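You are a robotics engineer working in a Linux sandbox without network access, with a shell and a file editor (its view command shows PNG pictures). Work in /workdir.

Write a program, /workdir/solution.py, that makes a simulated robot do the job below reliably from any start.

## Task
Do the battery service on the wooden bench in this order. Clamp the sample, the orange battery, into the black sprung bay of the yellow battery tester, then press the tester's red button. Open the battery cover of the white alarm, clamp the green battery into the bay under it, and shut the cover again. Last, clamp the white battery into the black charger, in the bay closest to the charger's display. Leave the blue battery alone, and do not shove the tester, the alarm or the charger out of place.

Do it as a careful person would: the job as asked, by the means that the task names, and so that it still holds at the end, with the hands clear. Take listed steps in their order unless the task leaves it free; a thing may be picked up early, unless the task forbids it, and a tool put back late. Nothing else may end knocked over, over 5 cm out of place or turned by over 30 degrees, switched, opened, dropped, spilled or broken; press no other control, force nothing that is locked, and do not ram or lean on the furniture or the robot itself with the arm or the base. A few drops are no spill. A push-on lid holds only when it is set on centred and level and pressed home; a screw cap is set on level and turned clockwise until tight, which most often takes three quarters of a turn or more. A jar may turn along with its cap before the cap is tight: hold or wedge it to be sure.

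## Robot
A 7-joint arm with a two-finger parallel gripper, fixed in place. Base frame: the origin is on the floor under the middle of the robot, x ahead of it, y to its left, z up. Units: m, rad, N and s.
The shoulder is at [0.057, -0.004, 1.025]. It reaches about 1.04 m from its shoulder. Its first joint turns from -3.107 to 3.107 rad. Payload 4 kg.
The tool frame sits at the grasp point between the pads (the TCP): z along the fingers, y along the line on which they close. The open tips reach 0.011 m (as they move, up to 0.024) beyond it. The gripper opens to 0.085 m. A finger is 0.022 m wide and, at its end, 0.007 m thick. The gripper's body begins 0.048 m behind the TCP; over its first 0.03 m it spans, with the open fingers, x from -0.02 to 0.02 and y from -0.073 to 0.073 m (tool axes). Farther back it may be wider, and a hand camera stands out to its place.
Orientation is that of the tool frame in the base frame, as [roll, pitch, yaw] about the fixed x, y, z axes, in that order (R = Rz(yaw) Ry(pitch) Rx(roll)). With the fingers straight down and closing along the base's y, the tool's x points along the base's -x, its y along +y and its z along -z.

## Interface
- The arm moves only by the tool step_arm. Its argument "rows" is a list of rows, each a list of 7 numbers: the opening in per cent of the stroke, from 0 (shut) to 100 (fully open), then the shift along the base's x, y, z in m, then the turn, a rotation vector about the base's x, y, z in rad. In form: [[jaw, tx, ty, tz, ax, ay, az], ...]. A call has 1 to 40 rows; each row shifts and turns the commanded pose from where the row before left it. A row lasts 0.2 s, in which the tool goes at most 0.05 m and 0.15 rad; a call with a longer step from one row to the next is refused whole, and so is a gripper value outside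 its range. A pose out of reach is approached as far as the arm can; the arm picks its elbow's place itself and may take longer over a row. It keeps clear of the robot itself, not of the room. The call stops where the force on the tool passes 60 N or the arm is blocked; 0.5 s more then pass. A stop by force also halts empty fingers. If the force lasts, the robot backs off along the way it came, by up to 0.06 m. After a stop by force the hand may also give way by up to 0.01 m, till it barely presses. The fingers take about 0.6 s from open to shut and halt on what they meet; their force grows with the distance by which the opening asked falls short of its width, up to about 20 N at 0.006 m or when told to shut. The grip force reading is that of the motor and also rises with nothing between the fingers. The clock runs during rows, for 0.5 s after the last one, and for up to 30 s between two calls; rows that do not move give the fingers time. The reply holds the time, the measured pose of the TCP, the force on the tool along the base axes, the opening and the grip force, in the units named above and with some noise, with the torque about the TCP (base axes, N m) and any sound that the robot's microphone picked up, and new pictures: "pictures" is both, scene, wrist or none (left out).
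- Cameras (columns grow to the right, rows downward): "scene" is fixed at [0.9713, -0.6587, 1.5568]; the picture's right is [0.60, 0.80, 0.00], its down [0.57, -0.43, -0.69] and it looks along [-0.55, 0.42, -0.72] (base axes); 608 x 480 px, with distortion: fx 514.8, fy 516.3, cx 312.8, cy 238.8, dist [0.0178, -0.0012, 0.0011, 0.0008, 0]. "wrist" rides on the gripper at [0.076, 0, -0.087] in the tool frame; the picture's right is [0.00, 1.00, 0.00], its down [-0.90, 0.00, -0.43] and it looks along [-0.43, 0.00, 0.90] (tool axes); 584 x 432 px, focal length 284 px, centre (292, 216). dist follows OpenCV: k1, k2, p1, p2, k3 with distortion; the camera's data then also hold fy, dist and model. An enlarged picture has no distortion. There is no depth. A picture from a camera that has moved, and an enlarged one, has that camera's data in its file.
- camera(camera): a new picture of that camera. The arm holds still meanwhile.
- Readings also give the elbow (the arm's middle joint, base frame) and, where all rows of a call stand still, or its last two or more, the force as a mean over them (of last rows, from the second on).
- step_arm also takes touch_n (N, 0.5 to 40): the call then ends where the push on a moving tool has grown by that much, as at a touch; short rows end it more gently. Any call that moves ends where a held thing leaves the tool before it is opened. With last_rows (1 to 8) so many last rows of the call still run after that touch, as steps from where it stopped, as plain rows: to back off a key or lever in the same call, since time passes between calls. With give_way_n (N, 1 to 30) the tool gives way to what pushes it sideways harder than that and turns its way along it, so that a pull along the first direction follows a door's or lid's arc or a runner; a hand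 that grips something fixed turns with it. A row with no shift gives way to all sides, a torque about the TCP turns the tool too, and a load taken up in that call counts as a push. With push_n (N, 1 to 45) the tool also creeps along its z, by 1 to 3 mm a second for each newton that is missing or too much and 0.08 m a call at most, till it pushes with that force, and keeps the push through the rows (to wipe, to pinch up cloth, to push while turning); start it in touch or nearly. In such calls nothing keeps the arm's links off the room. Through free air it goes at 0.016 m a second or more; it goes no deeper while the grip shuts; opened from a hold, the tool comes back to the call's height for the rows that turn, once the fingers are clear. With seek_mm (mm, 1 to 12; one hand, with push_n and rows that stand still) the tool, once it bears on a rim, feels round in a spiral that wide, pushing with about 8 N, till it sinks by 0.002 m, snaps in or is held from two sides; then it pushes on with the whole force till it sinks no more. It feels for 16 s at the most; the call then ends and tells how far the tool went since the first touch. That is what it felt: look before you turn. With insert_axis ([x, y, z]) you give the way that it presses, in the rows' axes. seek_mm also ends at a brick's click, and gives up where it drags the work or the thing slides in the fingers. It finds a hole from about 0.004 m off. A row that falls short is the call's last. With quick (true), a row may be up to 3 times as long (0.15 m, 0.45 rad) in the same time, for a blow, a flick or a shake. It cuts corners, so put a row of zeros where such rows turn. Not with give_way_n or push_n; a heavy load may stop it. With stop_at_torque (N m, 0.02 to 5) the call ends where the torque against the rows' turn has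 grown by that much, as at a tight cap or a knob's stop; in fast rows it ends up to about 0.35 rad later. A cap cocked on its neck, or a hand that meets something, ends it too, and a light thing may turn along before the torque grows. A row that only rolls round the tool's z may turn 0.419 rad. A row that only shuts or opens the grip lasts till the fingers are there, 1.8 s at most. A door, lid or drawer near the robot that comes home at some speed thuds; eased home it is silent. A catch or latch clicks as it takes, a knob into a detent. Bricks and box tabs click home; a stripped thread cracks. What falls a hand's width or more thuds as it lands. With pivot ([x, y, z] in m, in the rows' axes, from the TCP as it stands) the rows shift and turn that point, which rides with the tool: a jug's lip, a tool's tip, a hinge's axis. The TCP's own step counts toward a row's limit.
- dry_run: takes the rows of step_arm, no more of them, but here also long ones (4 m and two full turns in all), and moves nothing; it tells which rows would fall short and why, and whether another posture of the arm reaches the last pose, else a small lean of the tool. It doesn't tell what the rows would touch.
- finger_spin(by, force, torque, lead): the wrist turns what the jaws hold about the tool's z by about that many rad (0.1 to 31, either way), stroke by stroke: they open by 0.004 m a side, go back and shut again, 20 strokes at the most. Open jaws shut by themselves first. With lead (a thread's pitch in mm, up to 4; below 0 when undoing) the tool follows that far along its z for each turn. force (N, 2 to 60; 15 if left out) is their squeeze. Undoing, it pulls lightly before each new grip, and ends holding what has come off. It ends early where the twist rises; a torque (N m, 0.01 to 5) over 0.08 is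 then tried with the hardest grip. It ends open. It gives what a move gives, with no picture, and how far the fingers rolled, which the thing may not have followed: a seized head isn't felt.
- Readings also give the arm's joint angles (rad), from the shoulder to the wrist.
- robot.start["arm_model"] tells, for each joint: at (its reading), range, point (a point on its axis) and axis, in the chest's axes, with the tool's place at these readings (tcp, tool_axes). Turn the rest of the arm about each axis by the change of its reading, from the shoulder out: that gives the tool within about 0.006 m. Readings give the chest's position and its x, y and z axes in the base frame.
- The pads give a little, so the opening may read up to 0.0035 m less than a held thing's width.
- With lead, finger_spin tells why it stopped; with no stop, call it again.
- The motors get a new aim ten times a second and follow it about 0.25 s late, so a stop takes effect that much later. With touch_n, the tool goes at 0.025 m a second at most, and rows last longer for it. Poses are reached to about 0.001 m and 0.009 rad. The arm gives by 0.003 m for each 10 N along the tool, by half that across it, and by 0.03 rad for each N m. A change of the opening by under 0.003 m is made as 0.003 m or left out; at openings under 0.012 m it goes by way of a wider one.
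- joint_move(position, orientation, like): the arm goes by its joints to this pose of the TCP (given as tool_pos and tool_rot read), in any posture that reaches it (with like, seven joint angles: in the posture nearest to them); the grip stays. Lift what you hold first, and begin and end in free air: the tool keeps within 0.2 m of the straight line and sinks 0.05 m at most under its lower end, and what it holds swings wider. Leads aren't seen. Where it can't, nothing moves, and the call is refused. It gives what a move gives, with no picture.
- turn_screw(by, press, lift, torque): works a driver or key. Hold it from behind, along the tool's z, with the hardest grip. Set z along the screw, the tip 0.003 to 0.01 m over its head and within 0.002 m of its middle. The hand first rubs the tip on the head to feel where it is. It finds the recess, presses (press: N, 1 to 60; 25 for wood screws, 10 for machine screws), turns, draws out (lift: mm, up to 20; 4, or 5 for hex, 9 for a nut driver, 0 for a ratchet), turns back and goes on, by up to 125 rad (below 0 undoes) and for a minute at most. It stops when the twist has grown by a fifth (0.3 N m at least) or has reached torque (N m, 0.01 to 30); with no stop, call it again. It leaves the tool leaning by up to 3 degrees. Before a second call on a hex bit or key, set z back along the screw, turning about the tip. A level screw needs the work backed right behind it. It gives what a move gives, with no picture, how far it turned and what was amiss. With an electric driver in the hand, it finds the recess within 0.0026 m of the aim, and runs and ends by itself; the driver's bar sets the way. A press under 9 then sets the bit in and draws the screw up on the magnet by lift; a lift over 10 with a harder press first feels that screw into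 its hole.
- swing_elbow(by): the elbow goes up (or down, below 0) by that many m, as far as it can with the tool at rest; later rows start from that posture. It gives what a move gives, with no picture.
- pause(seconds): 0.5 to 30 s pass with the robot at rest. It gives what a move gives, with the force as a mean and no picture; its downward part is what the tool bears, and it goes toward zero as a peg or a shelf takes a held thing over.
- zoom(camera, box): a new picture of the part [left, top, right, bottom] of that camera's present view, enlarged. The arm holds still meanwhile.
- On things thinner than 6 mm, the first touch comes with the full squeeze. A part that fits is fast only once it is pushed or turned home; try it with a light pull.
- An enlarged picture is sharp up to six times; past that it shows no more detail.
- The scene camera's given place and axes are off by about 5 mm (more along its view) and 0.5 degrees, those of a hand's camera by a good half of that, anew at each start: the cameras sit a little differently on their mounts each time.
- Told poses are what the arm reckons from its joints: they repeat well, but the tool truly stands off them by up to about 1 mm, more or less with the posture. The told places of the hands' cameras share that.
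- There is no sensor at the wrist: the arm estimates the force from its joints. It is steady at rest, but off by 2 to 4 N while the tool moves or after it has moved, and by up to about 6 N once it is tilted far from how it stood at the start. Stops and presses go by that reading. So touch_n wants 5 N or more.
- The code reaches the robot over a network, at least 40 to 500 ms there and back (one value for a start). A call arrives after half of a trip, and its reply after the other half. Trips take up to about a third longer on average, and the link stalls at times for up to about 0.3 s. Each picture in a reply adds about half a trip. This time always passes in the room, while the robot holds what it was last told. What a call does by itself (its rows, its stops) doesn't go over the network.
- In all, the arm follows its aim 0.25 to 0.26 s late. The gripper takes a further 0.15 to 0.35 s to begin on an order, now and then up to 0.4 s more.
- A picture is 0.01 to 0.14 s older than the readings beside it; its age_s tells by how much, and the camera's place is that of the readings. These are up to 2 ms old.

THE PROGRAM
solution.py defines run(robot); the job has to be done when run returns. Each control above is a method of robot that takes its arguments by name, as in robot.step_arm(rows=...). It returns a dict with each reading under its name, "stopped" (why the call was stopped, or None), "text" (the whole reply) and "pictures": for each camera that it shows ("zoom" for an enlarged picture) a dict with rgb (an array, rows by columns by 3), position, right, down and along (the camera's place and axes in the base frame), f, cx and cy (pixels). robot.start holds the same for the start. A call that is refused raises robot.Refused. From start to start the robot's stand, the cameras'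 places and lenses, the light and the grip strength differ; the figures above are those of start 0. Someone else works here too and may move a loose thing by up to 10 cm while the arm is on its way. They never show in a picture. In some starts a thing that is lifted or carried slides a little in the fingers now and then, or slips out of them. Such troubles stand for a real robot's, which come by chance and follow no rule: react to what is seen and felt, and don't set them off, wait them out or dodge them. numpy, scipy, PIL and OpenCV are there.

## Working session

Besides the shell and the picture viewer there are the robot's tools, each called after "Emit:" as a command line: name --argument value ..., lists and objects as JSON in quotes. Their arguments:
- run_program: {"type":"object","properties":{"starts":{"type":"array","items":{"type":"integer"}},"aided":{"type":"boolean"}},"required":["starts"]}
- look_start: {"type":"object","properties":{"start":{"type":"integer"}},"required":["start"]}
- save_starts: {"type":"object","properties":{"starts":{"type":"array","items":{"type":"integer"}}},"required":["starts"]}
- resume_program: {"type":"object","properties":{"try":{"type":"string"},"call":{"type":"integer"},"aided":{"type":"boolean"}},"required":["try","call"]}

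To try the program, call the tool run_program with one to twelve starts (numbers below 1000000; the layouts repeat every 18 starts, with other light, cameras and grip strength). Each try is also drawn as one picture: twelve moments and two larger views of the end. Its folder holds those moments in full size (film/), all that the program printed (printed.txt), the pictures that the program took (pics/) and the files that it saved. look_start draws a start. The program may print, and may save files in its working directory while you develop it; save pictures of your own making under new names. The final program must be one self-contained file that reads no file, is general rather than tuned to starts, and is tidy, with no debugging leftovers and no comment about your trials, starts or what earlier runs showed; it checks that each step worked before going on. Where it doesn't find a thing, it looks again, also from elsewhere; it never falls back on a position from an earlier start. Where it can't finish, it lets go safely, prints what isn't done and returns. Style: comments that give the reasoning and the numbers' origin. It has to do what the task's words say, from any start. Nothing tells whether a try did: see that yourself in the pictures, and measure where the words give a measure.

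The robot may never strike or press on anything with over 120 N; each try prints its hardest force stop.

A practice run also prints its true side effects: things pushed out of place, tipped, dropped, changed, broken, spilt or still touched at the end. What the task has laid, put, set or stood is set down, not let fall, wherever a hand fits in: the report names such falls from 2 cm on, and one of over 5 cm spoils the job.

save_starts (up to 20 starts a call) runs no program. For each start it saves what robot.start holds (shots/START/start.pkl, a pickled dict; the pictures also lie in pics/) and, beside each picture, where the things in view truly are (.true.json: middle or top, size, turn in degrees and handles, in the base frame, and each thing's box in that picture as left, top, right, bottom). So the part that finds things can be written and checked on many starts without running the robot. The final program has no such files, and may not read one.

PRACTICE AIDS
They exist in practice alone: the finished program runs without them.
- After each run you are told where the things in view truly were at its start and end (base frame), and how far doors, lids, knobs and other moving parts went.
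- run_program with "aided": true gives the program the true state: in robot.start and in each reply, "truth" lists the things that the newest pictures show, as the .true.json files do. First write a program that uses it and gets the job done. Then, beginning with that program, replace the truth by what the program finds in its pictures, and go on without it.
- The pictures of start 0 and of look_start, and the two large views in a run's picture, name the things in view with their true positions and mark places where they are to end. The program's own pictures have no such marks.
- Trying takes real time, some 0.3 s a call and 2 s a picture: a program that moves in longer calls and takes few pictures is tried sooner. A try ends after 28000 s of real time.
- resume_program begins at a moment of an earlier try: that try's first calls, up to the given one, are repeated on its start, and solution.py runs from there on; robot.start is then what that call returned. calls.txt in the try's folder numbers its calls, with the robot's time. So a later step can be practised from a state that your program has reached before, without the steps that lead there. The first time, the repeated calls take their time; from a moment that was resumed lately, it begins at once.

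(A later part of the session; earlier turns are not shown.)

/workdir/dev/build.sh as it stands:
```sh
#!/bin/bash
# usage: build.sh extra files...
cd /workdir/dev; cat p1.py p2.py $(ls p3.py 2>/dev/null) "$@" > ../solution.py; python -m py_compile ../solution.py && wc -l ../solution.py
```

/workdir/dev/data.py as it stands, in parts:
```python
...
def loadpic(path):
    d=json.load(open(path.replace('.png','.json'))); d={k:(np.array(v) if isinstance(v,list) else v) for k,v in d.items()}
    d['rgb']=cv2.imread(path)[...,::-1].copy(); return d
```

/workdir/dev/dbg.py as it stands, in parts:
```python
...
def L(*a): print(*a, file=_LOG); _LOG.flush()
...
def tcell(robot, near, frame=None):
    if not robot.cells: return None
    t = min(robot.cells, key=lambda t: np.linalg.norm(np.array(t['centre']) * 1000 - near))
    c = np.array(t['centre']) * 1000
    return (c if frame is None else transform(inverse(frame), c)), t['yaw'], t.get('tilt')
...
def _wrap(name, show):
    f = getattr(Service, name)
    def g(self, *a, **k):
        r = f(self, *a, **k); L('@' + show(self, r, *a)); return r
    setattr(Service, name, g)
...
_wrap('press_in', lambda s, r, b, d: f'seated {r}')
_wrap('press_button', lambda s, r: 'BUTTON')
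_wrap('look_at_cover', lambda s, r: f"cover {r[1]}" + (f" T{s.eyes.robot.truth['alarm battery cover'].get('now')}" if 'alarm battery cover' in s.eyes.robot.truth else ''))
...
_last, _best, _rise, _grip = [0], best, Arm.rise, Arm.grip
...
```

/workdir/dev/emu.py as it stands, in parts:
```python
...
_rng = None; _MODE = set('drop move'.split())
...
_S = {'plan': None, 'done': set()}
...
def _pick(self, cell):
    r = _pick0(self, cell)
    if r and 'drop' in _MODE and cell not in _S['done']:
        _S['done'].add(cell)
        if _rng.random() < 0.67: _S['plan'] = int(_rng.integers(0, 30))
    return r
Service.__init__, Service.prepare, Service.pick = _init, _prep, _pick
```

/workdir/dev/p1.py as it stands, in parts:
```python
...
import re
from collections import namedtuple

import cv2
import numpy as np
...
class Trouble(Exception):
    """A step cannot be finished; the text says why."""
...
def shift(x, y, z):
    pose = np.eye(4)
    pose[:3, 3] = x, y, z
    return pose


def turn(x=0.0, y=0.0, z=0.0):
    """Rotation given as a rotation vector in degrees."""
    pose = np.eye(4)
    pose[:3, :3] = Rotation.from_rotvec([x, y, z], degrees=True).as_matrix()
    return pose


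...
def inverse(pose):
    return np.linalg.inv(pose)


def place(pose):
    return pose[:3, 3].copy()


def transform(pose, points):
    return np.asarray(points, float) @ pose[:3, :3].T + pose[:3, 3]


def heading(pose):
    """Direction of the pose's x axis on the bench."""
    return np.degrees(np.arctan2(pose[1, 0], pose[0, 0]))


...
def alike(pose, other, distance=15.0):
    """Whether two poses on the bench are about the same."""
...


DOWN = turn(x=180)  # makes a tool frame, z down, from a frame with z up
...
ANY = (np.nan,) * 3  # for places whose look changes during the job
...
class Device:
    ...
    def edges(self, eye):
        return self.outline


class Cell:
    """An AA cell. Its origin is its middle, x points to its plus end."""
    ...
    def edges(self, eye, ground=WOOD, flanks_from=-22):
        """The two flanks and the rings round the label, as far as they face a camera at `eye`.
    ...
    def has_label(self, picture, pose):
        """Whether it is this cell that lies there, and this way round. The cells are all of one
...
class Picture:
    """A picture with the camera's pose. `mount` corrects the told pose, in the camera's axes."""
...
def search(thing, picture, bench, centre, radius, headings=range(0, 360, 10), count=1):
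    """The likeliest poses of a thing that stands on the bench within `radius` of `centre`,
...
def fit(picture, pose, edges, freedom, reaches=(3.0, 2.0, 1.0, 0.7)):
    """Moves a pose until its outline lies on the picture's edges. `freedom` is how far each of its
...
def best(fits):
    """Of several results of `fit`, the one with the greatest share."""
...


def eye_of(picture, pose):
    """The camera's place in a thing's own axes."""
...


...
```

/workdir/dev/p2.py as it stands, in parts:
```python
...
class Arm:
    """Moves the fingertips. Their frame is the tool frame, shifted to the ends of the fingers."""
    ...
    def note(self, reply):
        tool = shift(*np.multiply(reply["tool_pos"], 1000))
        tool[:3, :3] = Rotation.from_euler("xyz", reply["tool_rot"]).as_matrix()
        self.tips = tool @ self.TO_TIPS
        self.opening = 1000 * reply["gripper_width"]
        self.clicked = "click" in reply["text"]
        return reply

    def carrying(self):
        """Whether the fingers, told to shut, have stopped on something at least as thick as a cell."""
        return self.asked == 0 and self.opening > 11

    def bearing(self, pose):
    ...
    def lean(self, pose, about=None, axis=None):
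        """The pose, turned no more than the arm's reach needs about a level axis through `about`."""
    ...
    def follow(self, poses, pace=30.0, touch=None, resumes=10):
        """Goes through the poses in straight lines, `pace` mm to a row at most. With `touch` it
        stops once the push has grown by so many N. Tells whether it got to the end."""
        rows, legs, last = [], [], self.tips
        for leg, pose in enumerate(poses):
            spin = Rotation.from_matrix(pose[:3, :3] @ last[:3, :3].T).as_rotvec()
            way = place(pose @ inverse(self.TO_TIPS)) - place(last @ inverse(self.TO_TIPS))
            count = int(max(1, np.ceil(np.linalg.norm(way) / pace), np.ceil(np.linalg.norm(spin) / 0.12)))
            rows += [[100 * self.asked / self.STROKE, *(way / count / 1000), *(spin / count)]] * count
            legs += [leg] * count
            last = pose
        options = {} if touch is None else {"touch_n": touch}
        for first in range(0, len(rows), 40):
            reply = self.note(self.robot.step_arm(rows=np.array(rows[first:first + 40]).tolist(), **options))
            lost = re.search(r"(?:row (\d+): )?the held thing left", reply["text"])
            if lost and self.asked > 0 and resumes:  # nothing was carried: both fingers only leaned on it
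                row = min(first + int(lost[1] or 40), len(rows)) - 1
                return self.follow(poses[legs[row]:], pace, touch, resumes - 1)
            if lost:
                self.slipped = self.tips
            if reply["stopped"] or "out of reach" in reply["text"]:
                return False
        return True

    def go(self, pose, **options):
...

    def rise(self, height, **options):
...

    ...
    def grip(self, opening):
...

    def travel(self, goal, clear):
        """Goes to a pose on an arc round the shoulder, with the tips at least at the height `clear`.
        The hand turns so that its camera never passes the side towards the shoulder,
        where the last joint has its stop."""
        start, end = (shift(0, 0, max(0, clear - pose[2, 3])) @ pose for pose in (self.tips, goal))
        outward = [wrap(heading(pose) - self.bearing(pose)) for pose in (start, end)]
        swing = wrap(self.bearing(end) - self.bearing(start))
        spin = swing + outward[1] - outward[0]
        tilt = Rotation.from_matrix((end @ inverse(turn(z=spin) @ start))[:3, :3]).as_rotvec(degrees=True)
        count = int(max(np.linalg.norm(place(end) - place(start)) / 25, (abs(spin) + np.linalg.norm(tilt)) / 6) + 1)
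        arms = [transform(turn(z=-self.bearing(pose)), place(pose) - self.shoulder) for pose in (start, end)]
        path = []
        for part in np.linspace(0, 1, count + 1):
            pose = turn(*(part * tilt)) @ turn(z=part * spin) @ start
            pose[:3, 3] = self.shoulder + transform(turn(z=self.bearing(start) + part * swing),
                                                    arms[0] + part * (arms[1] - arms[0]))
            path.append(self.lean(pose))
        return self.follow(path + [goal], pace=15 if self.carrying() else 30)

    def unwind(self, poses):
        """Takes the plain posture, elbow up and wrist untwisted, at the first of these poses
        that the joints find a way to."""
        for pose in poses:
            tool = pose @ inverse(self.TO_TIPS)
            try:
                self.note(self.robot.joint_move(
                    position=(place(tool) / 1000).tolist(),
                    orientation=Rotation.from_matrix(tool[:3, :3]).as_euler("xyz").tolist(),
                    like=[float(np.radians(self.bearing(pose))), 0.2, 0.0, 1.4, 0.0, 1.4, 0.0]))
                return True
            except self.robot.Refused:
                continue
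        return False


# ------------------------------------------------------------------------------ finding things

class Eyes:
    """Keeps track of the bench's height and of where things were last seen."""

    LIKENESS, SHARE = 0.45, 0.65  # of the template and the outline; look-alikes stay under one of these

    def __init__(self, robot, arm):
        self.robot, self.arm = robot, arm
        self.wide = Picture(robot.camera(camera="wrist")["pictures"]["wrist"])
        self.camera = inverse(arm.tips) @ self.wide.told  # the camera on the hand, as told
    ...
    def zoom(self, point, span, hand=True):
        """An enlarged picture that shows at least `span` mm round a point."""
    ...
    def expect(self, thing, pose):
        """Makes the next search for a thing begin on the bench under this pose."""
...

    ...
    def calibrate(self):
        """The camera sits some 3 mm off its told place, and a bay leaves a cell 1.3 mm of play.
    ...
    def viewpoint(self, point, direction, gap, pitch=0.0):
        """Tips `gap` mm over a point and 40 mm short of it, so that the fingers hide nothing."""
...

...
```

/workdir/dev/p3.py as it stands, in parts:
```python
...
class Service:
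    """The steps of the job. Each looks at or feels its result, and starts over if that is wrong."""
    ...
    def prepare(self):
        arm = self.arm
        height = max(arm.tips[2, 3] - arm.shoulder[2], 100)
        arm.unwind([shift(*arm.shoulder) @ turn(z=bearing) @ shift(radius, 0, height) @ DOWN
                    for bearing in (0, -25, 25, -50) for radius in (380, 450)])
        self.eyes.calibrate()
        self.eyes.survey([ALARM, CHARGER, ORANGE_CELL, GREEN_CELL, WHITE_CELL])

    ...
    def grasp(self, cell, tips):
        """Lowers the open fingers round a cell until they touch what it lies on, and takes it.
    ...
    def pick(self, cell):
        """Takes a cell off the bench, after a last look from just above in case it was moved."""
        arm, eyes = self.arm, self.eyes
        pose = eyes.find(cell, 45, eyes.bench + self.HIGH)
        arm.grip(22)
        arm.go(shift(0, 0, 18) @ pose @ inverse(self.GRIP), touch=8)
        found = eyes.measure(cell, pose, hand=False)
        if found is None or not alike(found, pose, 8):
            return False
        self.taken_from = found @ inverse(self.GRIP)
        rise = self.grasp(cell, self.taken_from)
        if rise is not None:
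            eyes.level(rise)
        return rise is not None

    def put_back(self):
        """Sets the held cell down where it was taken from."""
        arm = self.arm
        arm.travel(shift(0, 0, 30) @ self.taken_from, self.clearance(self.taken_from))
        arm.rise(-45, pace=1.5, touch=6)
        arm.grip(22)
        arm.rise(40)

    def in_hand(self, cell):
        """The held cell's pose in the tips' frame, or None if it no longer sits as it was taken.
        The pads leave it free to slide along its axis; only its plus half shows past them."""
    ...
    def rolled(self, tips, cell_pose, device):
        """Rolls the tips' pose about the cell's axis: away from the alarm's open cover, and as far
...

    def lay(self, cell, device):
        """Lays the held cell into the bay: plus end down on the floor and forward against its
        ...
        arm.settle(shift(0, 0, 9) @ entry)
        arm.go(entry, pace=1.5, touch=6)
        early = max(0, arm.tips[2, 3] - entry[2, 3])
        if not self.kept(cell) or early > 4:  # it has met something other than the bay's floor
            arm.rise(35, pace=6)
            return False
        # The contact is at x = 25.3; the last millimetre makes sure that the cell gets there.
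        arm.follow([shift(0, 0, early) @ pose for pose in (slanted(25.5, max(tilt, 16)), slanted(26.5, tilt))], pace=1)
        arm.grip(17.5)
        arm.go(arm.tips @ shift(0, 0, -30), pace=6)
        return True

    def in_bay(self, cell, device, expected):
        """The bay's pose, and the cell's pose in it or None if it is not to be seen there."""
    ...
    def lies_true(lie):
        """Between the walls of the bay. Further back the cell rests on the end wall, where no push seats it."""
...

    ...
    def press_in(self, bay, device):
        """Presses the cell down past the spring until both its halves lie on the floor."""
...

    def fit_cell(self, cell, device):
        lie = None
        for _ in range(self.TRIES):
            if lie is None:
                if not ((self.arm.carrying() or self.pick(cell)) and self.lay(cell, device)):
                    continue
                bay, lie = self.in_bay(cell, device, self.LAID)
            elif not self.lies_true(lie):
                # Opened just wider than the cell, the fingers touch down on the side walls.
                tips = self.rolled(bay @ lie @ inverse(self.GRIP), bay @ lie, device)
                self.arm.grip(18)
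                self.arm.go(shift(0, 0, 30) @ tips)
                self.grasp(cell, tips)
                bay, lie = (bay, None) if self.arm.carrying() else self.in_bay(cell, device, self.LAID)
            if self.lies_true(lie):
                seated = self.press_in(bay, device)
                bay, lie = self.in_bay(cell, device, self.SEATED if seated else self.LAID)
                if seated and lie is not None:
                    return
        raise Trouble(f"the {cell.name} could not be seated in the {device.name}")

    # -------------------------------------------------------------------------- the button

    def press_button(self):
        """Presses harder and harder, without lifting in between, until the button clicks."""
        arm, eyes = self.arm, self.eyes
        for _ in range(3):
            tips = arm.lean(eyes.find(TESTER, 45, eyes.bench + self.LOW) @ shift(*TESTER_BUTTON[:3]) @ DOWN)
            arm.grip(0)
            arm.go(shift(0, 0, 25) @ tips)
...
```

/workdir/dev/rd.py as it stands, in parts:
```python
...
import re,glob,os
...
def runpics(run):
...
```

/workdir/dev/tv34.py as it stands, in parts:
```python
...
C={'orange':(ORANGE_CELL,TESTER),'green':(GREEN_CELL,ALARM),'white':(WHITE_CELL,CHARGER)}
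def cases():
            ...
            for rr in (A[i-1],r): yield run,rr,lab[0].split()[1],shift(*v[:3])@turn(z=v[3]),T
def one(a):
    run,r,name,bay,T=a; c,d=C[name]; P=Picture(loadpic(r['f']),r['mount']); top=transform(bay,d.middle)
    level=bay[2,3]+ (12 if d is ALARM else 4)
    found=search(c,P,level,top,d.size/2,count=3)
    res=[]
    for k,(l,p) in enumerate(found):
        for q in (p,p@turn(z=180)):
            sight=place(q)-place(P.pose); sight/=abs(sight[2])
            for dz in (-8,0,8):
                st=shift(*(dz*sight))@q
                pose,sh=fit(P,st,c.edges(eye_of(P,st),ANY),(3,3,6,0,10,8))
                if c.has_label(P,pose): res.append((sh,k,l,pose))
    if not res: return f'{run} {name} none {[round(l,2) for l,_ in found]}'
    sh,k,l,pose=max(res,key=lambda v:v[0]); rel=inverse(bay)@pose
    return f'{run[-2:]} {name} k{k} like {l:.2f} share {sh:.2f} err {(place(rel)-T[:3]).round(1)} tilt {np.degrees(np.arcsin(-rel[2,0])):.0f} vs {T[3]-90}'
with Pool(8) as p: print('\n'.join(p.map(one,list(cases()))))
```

```bash
cd /workdir/dev; cat > tv36.py <<'E'
exec(open('tv34.py').read().split("def one(a)")[0])
import time
def one(a):
    run,r,name,bay,T=a; c,d=C[name]; P=Picture(loadpic(r['f']),r['mount']); top=transform(bay,d.middle)
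    out=f'{run[-2:]} {name}'
    for cnt,st in ((1,20),(2,30),(2,20)):
        t=time.time()
        starts=[p for h in range(0,360,st) for _,p in search(c,P,top[2],top,d.size/2,range(h,h+st,10),cnt)]
        fits=[fit(P,q,c.edges(eye_of(P,q),ANY),(3,3,6,0,10,8),(4,3,2,1,.7)) for q in starts]
        pose,sh=best(f for f in fits if f[1]>.6 and c.has_label(P,f[0]))
        out+=f' | '+('none' if pose is None else f'{sh:.2f} {(place(inverse(bay)@pose)-T[:3]).round().astype(int)} {time.time()-t:.0f}s')
    return out
with Pool(4) as p: print('\n'.join(p.map(one,list(cases()))))
E
python tv36.py
```

```text
28 orange | 0.73 [ 0  4 17] 2s | 0.73 [ 0  4 17] 2s | 0.73 [ 0  4 17] 4s
28 orange | 0.97 [-1  1  7] 4s | 0.97 [-1  1  7] 3s | 0.97 [-1  1  7] 5s
28 green | 0.81 [ 2 -2 10] 4s | 0.81 [ 0 -2  6] 4s | 0.81 [ 2 -2 10] 6s
28 green | 0.95 [ 0 -2  5] 4s | 0.94 [ 0 -2  6] 4s | 0.95 [ 0 -2  5] 3s
29 green | 0.94 [ 2 -2  6] 5s | 0.91 [ 2 -2  5] 4s | 0.94 [ 2 -2  6] 4s
29 green | 0.92 [2 2 3] 5s | 0.91 [2 2 2] 3s | 0.92 [2 2 3] 6s
29 white | 0.76 [ 1 -1  1] 5s | 0.76 [ 1 -1  1] 4s | 0.80 [ 12 -31  22] 5s
29 white | 0.98 [4 3 3] 3s | 0.97 [4 3 3] 4s | 0.98 [4 3 3] 7s
30 orange | 1.00 [ 0 -1  6] 5s | 1.00 [ 0 -1  6] 4s | 1.00 [ 0 -1  6] 5s
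30 orange | 0.90 [0 0 4] 3s | 0.90 [0 0 4] 4s | 0.90 [0 0 4] 5s
30 green | 0.83 [-2 -2 -5] 3s | 0.83 [-2 -2 -5] 3s | 0.83 [-2 -2 -5] 6s
30 green | 0.91 [ 2 -2  0] 5s | 0.91 [ 2 -2  0] 5s | 0.91 [ 2 -2  0] 5s
31 green | 0.91 [ 0 -2  7] 5s | 0.91 [ 0 -2  7] 3s | 0.91 [ 0 -2  7] 6s
31 green | 0.79 [ 0 -3  7] 3s | 0.79 [ 0 -3  7] 2s | 0.79 [ 0 -3  7] 6s
31 white | 0.97 [ 0 -2  6] 4s | 0.97 [ 0 -2  6] 4s | 0.97 [ 0 -2  6] 4s
31 white | 0.97 [-1 -2  6] 4s | 0.97 [-1 -2  6] 4s | 0.97 [-1 -2  6] 5s
32 orange | 0.92 [0 1 1] 4s | 0.91 [0 1 1] 3s | 0.92 [0 1 1] 2s
32 orange | 0.95 [-3  1 -1] 3s | 0.95 [-3  1 -1] 3s | 0.95 [-3  1 -1] 3s
33 orange | 0.99 [-1 -1  5] 3s | 0.99 [-1 -1  5] 3s | 0.99 [-1 -1  5] 2s
33 orange | 1.00 [ 0 -1  5] 2s | 1.00 [ 0 -1  5] 2s | 1.00 [ 0 -1  5] 2s
33 green | 0.86 [-1 -2 -1] 4s | 0.86 [-1 -2 -1] 4s | 0.86 [-1 -2 -1] 4s
33 green | 0.92 [ 1 -1  0] 2s | 0.92 [ 1 -1  0] 2s | 0.92 [ 1 -1  0] 3s
```

```bash
cd /workdir/dev; cp p2.py p2_v4.py; cp p3.py p3_v4.py; python - <<'E'
s=open('p2.py').read()
def rep(old,new):
    global s
    assert s.count(old)==1,(s.count(old),old)
    s=s.replace(old,new)
rep('''        self.clicked = "click" in reply["text"]
''','''        self.clicked = "click" in reply["text"]
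        self.short = "out of reach" in reply["text"]
        self.flipped = reply["joint angles"][5] < -0.6  # the wrist is bent the other way than in the plain posture
''')
rep('''        """Whether the fingers, told to shut, have stopped on something at least as thick as a cell."""
        return self.asked == 0 and self.opening > 11
''','''        """Whether the fingers, told to shut, have stopped on something as thick as a cell."""
        return self.asked == 0 and abs(self.opening - 2 * Cell.RADIUS) < 3.5
''')
rep('''            if reply["stopped"] or "out of reach" in reply["text"]:''','''            if reply["stopped"] or self.short:''')
rep('''    def travel(self, goal, clear):
        """Goes to a pose on an arc''','''    def arc(self, goal, clear):
        """Goes to a pose on an arc''')
old=s[s.index('        return self.follow(path + [goal], pace=15'):s.index('# ------------------------------------------------------------------------------ finding things')]
rep(old,'''        self.follow(path + [goal], pace=15 if self.carrying() else 30)

    def unwind(self):
        """Takes the plain posture, elbow up and wrist untwisted. A move by the joints sweeps wide,
        so it is made above the shoulder's height, to the first place that they find a way to."""
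        height = max(self.tips[2, 3] - self.shoulder[2], 100)
        self.go(self.lean(shift(0, 0, self.shoulder[2] + height - self.tips[2, 3]) @ self.tips))
        for bearing, radius in product((0, -25, 25, -50), (380, 450)):
            tool = shift(*self.shoulder) @ turn(z=bearing) @ shift(radius, 0, height) @ DOWN @ inverse(self.TO_TIPS)
            try:
                self.note(self.robot.joint_move(
                    position=(place(tool) / 1000).tolist(),
                    orientation=Rotation.from_matrix(tool[:3, :3]).as_euler("xyz").tolist(),
                    like=[float(np.radians(bearing)), 0.2, 0.0, 1.4, 0.0, 1.4, 0.0]))
                return
            except self.robot.Refused:
                continue

    def travel(self, goal, clear):
        """Like `arc`. The arm picks its own posture and can wind itself up against its joints' stops;
        it then sets out anew from the plain posture."""
        self.arc(goal, clear)
        if self.short or self.flipped:
            self.unwind()
            self.arc(goal, clear)


''')
s+='''
    def on_top(self, cell, device, clear):
        """The pose of a cell that lies loose on a device, at any height and slant, or None. A look
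        tells its height only to about 5 mm, so the last one is taken along the cell, where that
        does not shift it sideways."""
        top = transform(self.seen[device], device.middle)
        guess = shift(*top) @ turn(z=heading(self.seen[device]))
        for _ in range(3):
            self.arm.travel(self.viewpoint(place(guess), heading(guess), 60), clear)
            picture = self.zoom(top, device.size + 10)
            starts = [guess] + [pose for first in range(0, 360, 20) for _, pose in
                                search(cell, picture, top[2], top, device.size / 2, (first, first + 10))]
            fits = [fit(picture, start, cell.edges(eye_of(picture, start), ANY), (3, 3, 6, 0, 10, 8), (4, 3, 2, 1, 0.7))
                    for start in starts]
            pose, share = best(result for result in fits if cell.has_label(picture, result[0]))
            if share >= 0.75 and alike(pose, guess, 8):
                return pose
            guess = pose if share >= 0.75 else guess @ turn(z=60)
        return None
'''
open('p2.py','w').write(s)

s=open('p1.py').read()
rep('from collections import namedtuple\n','from collections import namedtuple\nfrom itertools import product\n')
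open('p1.py','w').write(s)

s=open('p3.py').read()
old=s[s.index('        arm = self.arm\n        height = max(arm.tips'):s.index('        self.eyes.calibrate()')]
rep(old,'        self.arm.unwind()\n')
rep('''        arm.grip(22)
        arm.rise(40)

    def in_hand''','''        arm.grip(22)
        arm.rise(40)

    def retrieve(self, cell, device):
        """Takes a cell that lies loose on a device back to the bench. A finger may land on a wall
        beside it, so each try grips it at another place."""
        arm, eyes = self.arm, self.eyes
        for along in (0, 12, -6):
            pose = eyes.on_top(cell, device, eyes.bench + self.HIGH)
            if pose is None:
                return
            bay_axis = shift(*place(pose)) @ turn(z=heading(eyes.seen[device]))
            tips = self.rolled(pose @ shift(along, 0, 0) @ inverse(self.GRIP), bay_axis, device)
            arm.grip(18.5)  # any wider, and the fingers would pass outside a bay's walls
            arm.go(shift(0, 0, 30) @ tips, touch=8)
            if self.grasp(cell, tips) is not None:
                self.put_back()
                eyes.expect(cell, self.taken_from)
                return

    def in_hand''')
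rep('''        arm.grip(17.5)
        arm.go(arm.tips @ shift(0, 0, -30), pace=6)
''','''        arm.grip(17.5)
        eyes.expect(cell, bay)
        arm.go(arm.tips @ shift(0, 0, -30), pace=6)
''')
old=s[s.index('    def fit_cell('):s.index('    # -------------------------------------------------------------------------- the button')]
rep(old,'''    def seat(self, cell, device):
        """Presses the laid cell home. Tells whether it was felt to lie on the floor, and seen there."""
        bay, lie = self.in_bay(cell, device, self.LAID)
        for _ in range(3):
            if not self.lies_true(lie):
                break
            seated = self.press_in(bay, device)
            bay, lie = self.in_bay(cell, device, self.SEATED if seated else self.LAID)
            if seated and lie is not None:
                return True
        return False

    def fit_cell(self, cell, device):
        arm, eyes = self.arm, self.eyes
        for _ in range(self.TRIES):
            if (arm.carrying() or self.pick(cell)) and self.lay(cell, device) and self.seat(cell, device):
                return
            if not arm.carrying() and np.linalg.norm(place(eyes.seen[cell]) - place(eyes.seen[device])) < device.size:
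                self.retrieve(cell, device)
        raise Trouble(f"the {cell.name} could not be seated in the {device.name}")

''')
open('p3.py','w').write(s)

s=open('dbg.py').read()
rep("_wrap('press_button'","_wrap('retrieve', lambda s, r, c, d: 'RETRIEVED')\n_ot, _uw = Eyes.on_top, Arm.unwind\ndef _on_top(s, c, d, h):\n    p = _ot(s, c, d, h); t = tcell(s.robot, place(s.seen[d]))\n    L('@ONTOP', None if p is None else (place(p) - t[0]).round().tolist() if t else 'seen', round(_last[0], 2), t and transform(inverse(s.seen[d]), t[0]).round().tolist()); return p\ndef _unwind(s): L('@UNWIND'); _uw(s)\nEyes.on_top, Arm.unwind = _on_top, _unwind\n_wrap('press_button'")
open('dbg.py','w').write(s)
s=open('emu.py').read()
rep("if _rng.random() < 0.67: _S['plan'] = int(_rng.integers(0, 30))","_S['late'] = True")
rep("Service.__init__,","""_lay0, _find0 = Service.lay, Eyes.find
def _find(self, thing, *a, **k):
    r = _find0(self, thing, *a, **k)
    if _S.get('late') and self.arm.carrying(): _S['late'] = False; _S['plan'] = int(_rng.integers(0, 8))
    return r
Eyes.find = _find
Service.__init__,""")
open('emu3.py','w').write(s)
E
./build.sh dbg.py emu3.py
```

```text
1287 ../solution.py
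```

Emit:
run_program --starts '[33,34,35,36]' --aided true

```text
start 33: the program ran to its end; ended at 710 s after 399 calls; force stops 0; side effects: none; picture: runs/025_start33/film.png
truly, at the start (base frame, m): rechargeable battery middle [0.449, -0.273, 0.857], turned 135.0 degrees; battery tester bay top [0.482, -0.072, 0.866], turned 45.0 degrees; battery tester test button middle [0.527, -0.081, 0.868], slid to -0.0 (shut 0.0, open 0.002); alarm battery cover middle [0.388, -0.522, 0.882], turned to -0.0 degrees (shut 0.0, open 105.0); rechargeable battery middle [0.294, -0.329, 0.857], turned -45.0 degrees; alarm battery bay top [0.386, -0.521, 0.862], turned -135.0 degrees; rechargeable battery middle [0.371, -0.195, 0.857], turned 135.0 degrees; charger front bay top [0.679, -0.446, 0.87], turned -135.0 degrees; battery tester bay spring middle [0.464, -0.09, 0.872], slid to -0.0 (shut 0.0, open 0.002); battery tester middle [0.497, -0.087, 0.863], turned 45.0 degrees; blusher brush middle [0.643, -0.134, 0.863], turned 50.0 degrees; foundation brush middle [0.686, -0.177, 0.86], turned 50.0 degrees; rechargeable battery middle [0.279, -0.244, 0.857], turned 135.0 degrees; nail buffer middle [0.813, 0.021, 0.861], turned 37.0 degrees
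truly, at the end (base frame, m): rechargeable battery middle [0.485, -0.069, 0.873], turned -46.0 degrees; battery tester bay top [0.484, -0.069, 0.866], turned 43.0 degrees; battery tester test button middle [0.529, -0.079, 0.868], slid to -0.0 (shut 0.0, open 0.002); alarm battery cover middle [0.39, -0.525, 0.882], turned to -0.0 degrees (shut 0.0, open 105.0); alarm battery bay top [0.388, -0.523, 0.862], turned -137.0 degrees; rechargeable battery middle [0.677, -0.45, 0.877], turned 136.0 degrees; charger front bay top [0.677, -0.449, 0.87], turned -134.0 degrees; charger rear bay spring middle [0.72, -0.455, 0.876], slid to -0.0 (shut 0.0, open 0.002); battery charger middle [0.68, -0.453, 0.865], turned -134.0 degrees; toothbrush head middle [0.585, -0.578, 1.05], turned -135.0 degrees; brush washer ribbed disc middle [0.813, -0.322, 0.894], turned to 0.1 degrees (shut 0.0, open 360.0); brush washer power button middle [0.766, -0.272, 0.89], slid to -0.0 (shut 0.0, open 0.002); brush washer middle [0.804, -0.313, 0.898], turned -137.0 degrees; electric toothbrush middle [0.587, -0.58, 0.937], turned -135.0 degrees; battery charger cord middle [0.797, -0.53, 0.86]; battery charger plug middle [0.868, -0.564, 0.921], turned -135.0 degrees
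truly, parts that move: battery tester test button slides from 0 (shut) to 2 (open) mm: -0 at the start, -0 to 1.4 on the way, -0 at the end; alarm battery cover turns from 0 (shut) to 105 (open) degrees: -0 at the start, -0 to 105 on the way, -0 at the end; battery tester bay spring slides from 0 (shut) to 2 (open) mm: -0 at the start, -0 to 0.5 on the way, -0 at the end; alarm test button slides from 0 (shut) to 2 (open) mm: -0 at the start, -0 to -0 on the way, -0 at the end; steriliser box start button slides from 0 (shut) to 2 (open) mm: -0 at the start, -0 to -0 on the way, -0 at the end; brush washer ribbed disc turns from 0 (shut) to 360 (open) degrees: -0 at the start, -0 to 0.1 on the way, 0.1 at the end; charger front bay spring slides from 0 (shut) to 2 (open) mm: -0 at the start, -0 to 0.2 on the way, 0.2 at the end; brush washer power button slides from 0 (shut) to 2 (open) mm: -0 at the start, -0 to -0 on the way, -0 at the end
The battery service is done.

start 34: the program ran to its end; ended at 300 s after 111 calls; force stops 0; side effects: none; picture: runs/025_start34/film.png
truly, at the start (base frame, m): rechargeable battery middle [0.449, -0.273, 0.857], turned 135.0 degrees; battery tester bay top [0.482, -0.072, 0.866], turned 45.0 degrees; battery tester test button middle [0.527, -0.081, 0.868], slid to -0.0 (shut 0.0, open 0.002); alarm battery cover middle [0.388, -0.522, 0.882], turned to -0.0 degrees (shut 0.0, open 105.0); rechargeable battery middle [0.294, -0.329, 0.857], turned -45.0 degrees; alarm battery bay top [0.386, -0.521, 0.862], turned -135.0 degrees; rechargeable battery middle [0.371, -0.195, 0.857], turned 135.0 degrees; charger front bay top [0.679, -0.446, 0.87], turned -135.0 degrees; rechargeable battery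 middle [0.279, -0.244, 0.857], turned 135.0 degrees; alarm test button middle [0.334, -0.5, 0.884], slid to -0.0 (shut 0.0, open 0.002); carbon monoxide alarm middle [0.366, -0.5, 0.866], turned -135.0 degrees; battery tester middle [0.497, -0.087, 0.863], turned 45.0 degrees; toothbrush head middle [0.585, -0.578, 1.05], turned -135.0 degrees; electric toothbrush power button middle [0.576, -0.569, 0.957], slid to -0.0 (shut 0.0, open 0.002); electric toothbrush middle [0.587, -0.58, 0.937], turned -135.0 degrees; battery charger middle [0.682, -0.449, 0.865], turned -135.0 degrees
truly, at the end (base frame, m): rechargeable battery middle [0.483, -0.073, 0.878], turned -48.0 degrees; battery tester bay top [0.482, -0.072, 0.866], turned 45.0 degrees; battery tester test button middle [0.527, -0.081, 0.868], slid to -0.0 (shut 0.0, open 0.002); alarm battery cover middle [0.388, -0.522, 0.882], turned to -0.0 degrees (shut 0.0, open 105.0); rechargeable battery middle [0.294, -0.329, 0.857], turned -45.0 degrees; alarm battery bay top [0.386, -0.521, 0.862], turned -135.0 degrees; rechargeable battery middle [0.371, -0.195, 0.857], turned 135.0 degrees; charger front bay top [0.679, -0.446, 0.87], turned -135.0 degrees
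truly, parts that move: battery tester test button slides from 0 (shut) to 2 (open) mm: -0 at the start, -0 to -0 on the way, -0 at the end; alarm battery cover turns from 0 (shut) to 105 (open) degrees: -0 at the start, -0 to -0 on the way, -0 at the end; alarm test button slides from 0 (shut) to 2 (open) mm: -0 at the start, -0 to -0 on the way, -0 at the end; electric toothbrush power button slides from 0 (shut) to 2 (open) mm: -0 at the start, -0 to -0 on the way, -0 at the end; battery tester bay spring slides from 0 (shut) to 2 (open) mm: -0 at the start, -0 to -0 on the way, -0 at the end; steriliser box start button slides from 0 (shut) to 2 (open) mm: -0 at the start, -0 to -0 on the way, -0 at the end; brush washer ribbed disc turns from 0 (shut) to 360 (open) degrees: -0 at the start, -0 to -0 on the way, -0 at the end; charger front bay spring slides from 0 (shut) to 2 (open) mm: -0 at the start, -0 to -0 on the way, -0 at the end
Stopped, because not found: orange battery. Not done: clamp the orange battery into the tester; press the tester's red button; open the alarm's battery cover; clamp the green battery into the alarm; shut the alarm's battery cover; clamp the white battery into the charger.

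start 35: the program ran to its end; ended at 469 s after 285 calls; force stops 0; side effects: none; picture: runs/025_start35/film.png
truly, at the start (base frame, m): rechargeable battery middle [0.449, -0.273, 0.857], turned 135.0 degrees; battery tester bay top [0.482, -0.072, 0.866], turned 45.0 degrees; battery tester test button middle [0.527, -0.081, 0.868], slid to -0.0 (shut 0.0, open 0.002); alarm battery cover middle [0.388, -0.522, 0.882], turned to -0.0 degrees (shut 0.0, open 105.0); rechargeable battery middle [0.294, -0.329, 0.857], turned -45.0 degrees; alarm battery bay top [0.386, -0.521, 0.862], turned -135.0 degrees; rechargeable battery middle [0.371, -0.195, 0.857], turned 135.0 degrees; charger front bay top [0.679, -0.446, 0.87], turned -135.0 degrees; rechargeable battery middle [0.279, -0.244, 0.857], turned 135.0 degrees; alarm test button middle [0.334, -0.5, 0.884], slid to -0.0 (shut 0.0, open 0.002); carbon monoxide alarm middle [0.366, -0.5, 0.866], turned -135.0 degrees; battery tester middle [0.497, -0.087, 0.863], turned 45.0 degrees; toothbrush head middle [0.585, -0.578, 1.05], turned -135.0 degrees; electric toothbrush middle [0.587, -0.58, 0.937], turned -135.0 degrees; dental retainer middle [0.479, -0.649, 0.855], turned -135.0 degrees; toothbrush charger middle [0.587, -0.58, 0.866], turned -135.0 degrees
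truly, at the end (base frame, m): rechargeable battery middle [0.48, -0.068, 0.873], turned -43.0 degrees; battery tester bay top [0.48, -0.068, 0.866], turned 46.0 degrees; battery tester test button middle [0.526, -0.076, 0.868], slid to -0.0 (shut 0.0, open 0.002); alarm battery cover middle [0.388, -0.527, 0.882], turned to 0.0 degrees (shut 0.0, open 105.0); alarm battery bay top [0.387, -0.525, 0.862], turned -137.0 degrees; rechargeable battery middle [0.68, -0.449, 0.877], turned 134.0 degrees; charger front bay top [0.679, -0.448, 0.87], turned -134.0 degrees; charger rear bay spring middle [0.722, -0.454, 0.876], slid to -0.0 (shut 0.0, open 0.002); battery charger middle [0.683, -0.451, 0.865], turned -134.0 degrees; brush washer ribbed disc middle [0.806, -0.333, 0.894], turned to -0.0 degrees (shut 0.0, open 360.0); toothbrush head middle [0.585, -0.578, 1.05], turned -135.0 degrees; brush washer power button middle [0.757, -0.284, 0.89], slid to -0.0 (shut 0.0, open 0.002); brush washer middle [0.797, -0.324, 0.898], turned -135.0 degrees; electric toothbrush middle [0.587, -0.58, 0.937], turned -135.0 degrees; battery charger cord middle [0.798, -0.529, 0.86]; battery charger plug middle [0.868, -0.564, 0.921], turned -135.0 degrees
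truly, parts that move: battery tester test button slides from 0 (shut) to 2 (open) mm: -0 at the start, -0 to 1.8 on the way, -0 at the end; alarm battery cover turns from 0 (shut) to 105 (open) degrees: -0 at the start, -0 to 103.6 on the way, 0 at the end; alarm test button slides from 0 (shut) to 2 (open) mm: -0 at the start, -0 to -0 on the way, -0 at the end; battery tester bay spring slides from 0 (shut) to 2 (open) mm: -0 at the start, -0 to -0 on the way, -0 at the end; brush washer power button slides from 0 (shut) to 2 (open) mm: -0 at the start, -0 to -0 on the way, -0 at the end; charger front bay spring slides from 0 (shut) to 2 (open) mm: -0 at the start, -0 to 1.6 on the way, 1.6 at the end; steriliser box start button slides from 0 (shut) to 2 (open) mm: -0 at the start, -0 to -0 on the way, -0 at the end; alarm battery bay spring slides from 0 (shut) to 2 (open) mm: -0 at the start, -0 to 1.4 on the way, 1.4 at the end
The battery service is done.

start 36: the program ran to its end; ended at 764 s after 416 calls; force stops 0; side effects: none; picture: runs/025_start36/film.png
truly, at the start (base frame, m): rechargeable battery middle [0.519, -0.273, 0.857], turned 135.0 degrees; battery tester bay top [0.553, -0.072, 0.866], turned 45.0 degrees; battery tester test button middle [0.598, -0.081, 0.868], slid to -0.0 (shut 0.0, open 0.002); alarm battery cover middle [0.458, -0.522, 0.882], turned to -0.0 degrees (shut 0.0, open 105.0); rechargeable battery middle [0.364, -0.329, 0.857], turned -45.0 degrees; alarm battery bay top [0.457, -0.521, 0.862], turned -135.0 degrees; rechargeable battery middle [0.442, -0.195, 0.857], turned 135.0 degrees; charger front bay top [0.749, -0.446, 0.87], turned -135.0 degrees; battery tester middle [0.567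, -0.087, 0.863], turned 45.0 degrees; rechargeable battery middle [0.35, -0.244, 0.857], turned 135.0 degrees; blusher brush middle [0.714, -0.134, 0.863], turned 50.0 degrees; foundation brush middle [0.757, -0.177, 0.86], turned 50.0 degrees
truly, at the end (base frame, m): rechargeable battery middle [0.554, -0.067, 0.873], turned -48.0 degrees; battery tester bay top [0.552, -0.067, 0.866], turned 42.0 degrees; battery tester test button middle [0.597, -0.078, 0.868], slid to -0.0 (shut 0.0, open 0.002); alarm battery cover middle [0.458, -0.527, 0.882], turned to -0.0 degrees (shut 0.0, open 105.0); alarm battery bay top [0.457, -0.526, 0.862], turned -137.0 degrees; rechargeable battery middle [0.774, -0.447, 0.883], turned -38.0 degrees; charger front bay top [0.749, -0.446, 0.87], turned -135.0 degrees; battery tester bay spring middle [0.532, -0.085, 0.872], slid to 0.0014 (shut 0.0, open 0.002); battery tester middle [0.566, -0.082, 0.863], turned 42.0 degrees
truly, parts that move: battery tester test button slides from 0 (shut) to 2 (open) mm: -0 at the start, -0 to 1.8 on the way, -0 at the end; alarm battery cover turns from 0 (shut) to 105 (open) degrees: -0 at the start, -0 to 105 on the way, -0 at the end; battery tester bay spring slides from 0 (shut) to 2 (open) mm: -0 at the start, -0 to 1.4 on the way, 1.4 at the end; brush washer power button slides from 0 (shut) to 2 (open) mm: -0 at the start, -0 to -0 on the way, -0 at the end; alarm test button slides from 0 (shut) to 2 (open) mm: -0 at the start, -0 to -0 on the way, -0 at the end; brush washer ribbed disc turns from 0 (shut) to 360 (open) degrees: -0 at the start, -0 to -0 on the way, -0 at the end; electric toothbrush power button slides from 0 (shut) to 2 (open) mm: -0 at the start, -0 to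 -0 on the way, -0 at the end; charger front bay spring slides from 0 (shut) to 2 (open) mm: -0 at the start, -0 to -0 on the way, -0 at the end
Stopped, because the white battery is never where it was just seen. Not done: clamp the white battery into the charger.
```

```bash
cd /workdir/dev; cat > ev.sh <<'E'
for d in /workdir/runs/$1_start*; do echo "== ${d##*start}"; grep "^@\|out of reach" $d/log.txt | grep -v "18N\|14N\|26N\|cover\|latch\|MOUNT\|@hand\|MOVED" | sed 's/^@//; s/^\([0-9]*\) step_arm<\([a-z_<]*\).*out of reach.*(row[^:]*:\([^;(]*\).*/OOR \1 \2\3/' | cut -c1-70 | tr '\n' ';' | cut -c1-1800; echo; done
E
bash ev.sh 025
```

```text
== 33
UNWIND;touch -0.2;PICK ora True;DROP [481. -58. 926.];lay False;ONTOP [1.0, 1.0, 4.0] 0.99 [0.0, 0.0, 13.0];touch -4.6;PUTBACK;RETRIEVED;touch -0.2;PICK ora True;lay True;bay 0.1 -0.9 1.5 q0.97 T(0 -1 12 t102);seated True;bay -0.0 -0.7 0.9 q0.95 T(-0 -0 7 t90);BUTTON;touch 0.4;PICK gre True;DROP [ 390. -533.  912.];lay False;ONTOP [1.0, 1.0, -0.0] 0.79 [-0.0, 9.0, 16.0];touch 7.6;ONTOP [1.0, 1.0, 2.0] 0.81 [-0.0, 9.0, 16.0];touch -2.5;PUTBACK;RETRIEVED;touch -0.2;PICK gre True;lay True;bay -0.1 -0.0 0.4 q0.96 T(0 0 12 t101);seated True;bay 0.0 0.8 0.3 q0.95 T(1 1 7 t90);touch 0.1;PICK whi True;DROP [ 682. -437.  912.];lay False;ONTOP [-1.0, 1.0, 3.0] 0.97 [2.0, 3.0, 13.0];touch 0.5;PUTBACK;RETRIEVED;touch 0.1;PICK whi True;lay True;bay -0.8 0.2 -1.4 q0.92 T(-1 1 12 t103);seated True;bay 0.3 1.0 -0.5 q0.97 T(1 1 7 t90);

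== 34
UNWIND;touch -0.8;PICK ora True;DROP [477. -78. 913.];lay False;ONTOP None 0.97 [-0.0, -1.0, 13.0];RETRIEVED;

== 35
UNWIND;touch -0.2;PICK ora True;DROP [479. -78. 912.];lay False;ONTOP [-4.0, 3.0, 4.0] 0.77 [-1.0, -1.0, 12.0];touch -3.4;PUTBACK;RETRIEVED;touch -0.1;PICK ora True;lay True;bay -0.2 -0.1 0.6 q0.97 T(0 0 12 t102);seated True;bay -0.2 -0.1 0.7 q0.94 T(0 0 7 t90);BUTTON;touch -0.0;PICK gre True;DROP [ 390. -516.  897.];lay True;bay -0.6 -0.8 -1.9 q0.82 T(-1 -2 14 t99);seated True;bay 0.1 0.8 -2.9 q0.81 T(1 -1 7 t90);touch -0.0;PICK whi True;DROP [ 682. -436.  910.];lay True;bay -0.1 0.8 -3.3 q0.89 T(0 1 11 t98);seated True;bay 0.1 0.7 -1.3 q0.94 T(0 1 7 t90);

== 36
UNWIND;touch -0.4;PICK ora True;DROP [549. -77. 912.];lay False;ONTOP [0.0, 1.0, 11.0] 0.91 [-0.0, -0.0, 12.0];touch -11.3;PUTBACK;RETRIEVED;touch -0.2;PICK ora True;lay True;bay 0.0 -0.3 0.9 q0.82 T(1 1 12 t102);seated True;bay -0.1 -1.6 0.3 q0.94 T(1 -1 7 t90);BUTTON;touch 0.2;PICK gre True;DROP [ 461. -510.  896.];lay True;bay -0.8 -1.0 -1.6 q0.71 T(0 -3 14 t97);seated True;bay 0.1 -1.4 -0.0 q0.88 T(0 -1 7 t90);touch -0.0;PICK whi True;DROP [ 750. -435.  928.];lay False;ONTOP [-76.0, 18.0, 41.0] 0.79 [-16.0, 18.0, 14.0];touch -12.6;ONTOP None 0.73 [-16.0, 18.0, 14.0];RETRIEVED;
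```

```bash
cd /workdir/dev; L=../runs/025_start33/log.txt; n=$(grep -n "^@PICK whi" $L | head -1 | cut -d: -f1); tail -n +$n $L | grep " F \[" | python -c "
import sys,re
for l in sys.stdin:
    f=[float(x) for x in re.findall(r'-?\d+\.?\d*',re.search(r' F \[([^]]*)\]',l)[1])]
    if max(abs(f[0]),abs(f[1]))>2.5 or 'travel' in l: print(l[:150].strip().replace('step_arm<',''))
" | head -30
python - <<'E'
from rd import *
ims=[]
for run in ('025_start34','025_start36'):
    z=[r for r in runpics(run) if r['who'].startswith('zoom<on_top')]
    z=z[:3] if run[-1]=='4' else z[-6:][::2]
    for r in z:
        F=[[float(x) for x in re.findall(r'-?\d+\.?\d*',l)] for l in r['after'] if ' fit ' in l]
        print(run,r['n'],sorted(F,key=lambda v:-v[-1])[:3])
        ims.append(cv2.resize(cv2.imread(r['f']),None,fx=.8,fy=.8,interpolation=cv2.INTER_AREA))
cv2.imwrite('/tmp/a.png',np.vstack([np.hstack(ims[:3]),np.hstack(ims[3:6])]))
E
```

```text
299 arc<travel t537 [ 782.6 -427.7  906.7] F [ 0.5  1.9 -0.7] w14.4 q [-0.2  0.5  1.1 -2.3] e1.22
300 arc<travel t538 [ 792.4 -434.2  906.4] F [ 0.3  1.5 -0.3] w14.4 q [-0.2  0.4  1.1 -2.3] e1.20
306 arc<travel t542 [ 794.2 -425.9  914.6] F [-0.5  0.5  2.3] w14.4 q [-0.1  0.4  1.1 -2.5] e1.20
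312 arc<travel t547 [ 782.6 -436.3  921. ] F [1.  2.7 0. ] w14.4 q [-0.3  0.4  1.1 -2.1] e1.20
318 arc<travel t558 [ 533.5 -281.  1144.3] F [ 1.8  1.8 -0.3] w14.4 q [-1.3  1.6  0.8 -0.3] e1.43
319 arc<travel t561 [ 463.3 -239.  1145. ] F [ 1.9  2.7 -0.7] w14.4 q [-2.3  1.9  0.6 -0.4] e1.43
322 arc<travel t573 [ 705.6 -415.6  899.3] F [ 1.4  1.1 -0.1] w14.4 q [-0.8  0.4  1.4 -2. ] e1.19
328 settle t579 [ 688.1 -435.6  889.6] F [-0.3  2.9 -0.7] w14.4 q [-0.9  0.5  1.4 -2. ] e1.19
333 arc<travel t586 [ 698.1 -410.8  928.9] F [1.3 0.9 0.6] w0.0 q [-0.8  0.4  1.5 -2. ] e1.21
335 arc<travel t597 [ 639.8 -463.8  941.9] F [0.6 1.9 0.1] w0.0 q [-1.1  0.4  1.6  1.1] e1.20
337 arc<travel t607 [ 696.4 -409.6  945.6] F [ 0.7  0.6 -0.9] w0.0 q [-0.9  0.5  1.4 -2. ] e1.22
351 arc<travel t633 [ 377.6 -186.2  882.9] F [ 0.  -0.3  0.5] w13.6 q [-1.   1.9  1.1 -2.6] e1.38
355 arc<travel t642 [ 405.9 -158.1  901.2] F [-0.3  0.1  0.3] w22.4 q [-1.1  1.9  1.  -2.5] e1.39
370 arc<travel t666 [ 704.8 -416.   900.4] F [1.3 1.4 0. ] w14.4 q [-0.8  0.5  1.4 -2. ] e1.20
381 arc<travel t679 [ 701.  -413.8  914.5] F [0.2 1.2 1.8] w17.9 q [-0.8  0.5  1.4 -2. ] e1.20
395 arc<travel t706 [ 698.3 -416.   914.5] F [0.7 1.2 0.1] w4.8 q [-0.8  0.4  1.4 -1.9] e1.20
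025_start34 68 [[506.8, -74.9, 917.3, 44.9, 0.61], [480.5, -70.5, 884.0, 51.9, 0.57], [476.8, -97.2, 890.9, -39.3, 0.56]]
025_start34 70 [[482.0, -93.0, 896.8, -127.2, 0.61], [482.8, -87.5, 912.8, -123.9, 0.55], [482.0, -93.1, 894.0, -130.2, 0.44]]
025_start34 72 [[481.9, -74.2, 883.2, 45.3, 0.97], [481.8, -74.3, 883.3, 45.3, 0.97], [481.9, -74.3, 883.2, 45.3, 0.96]]
025_start36 281 [[771.5, -444.6, 887.8, -145.8, 0.79], [709.1, -433.4, 900.6, -136.0, 0.76], [776.9, -444.4, 881.6, 35.6, 0.74]]
025_start36 285 [[773.0, -445.0, 885.6, -145.5, 0.79], [697.7, -429.0, 924.3, -141.0, 0.79], [779.5, -445.5, 877.7, 35.0, 0.77]]
025_start36 301 [[711.0, -430.6, 902.2, -136.2, 0.82], [770.3, -444.4, 890.2, -148.4, 0.79], [719.8, -421.9, 902.3, 44.9, 0.76]]
```

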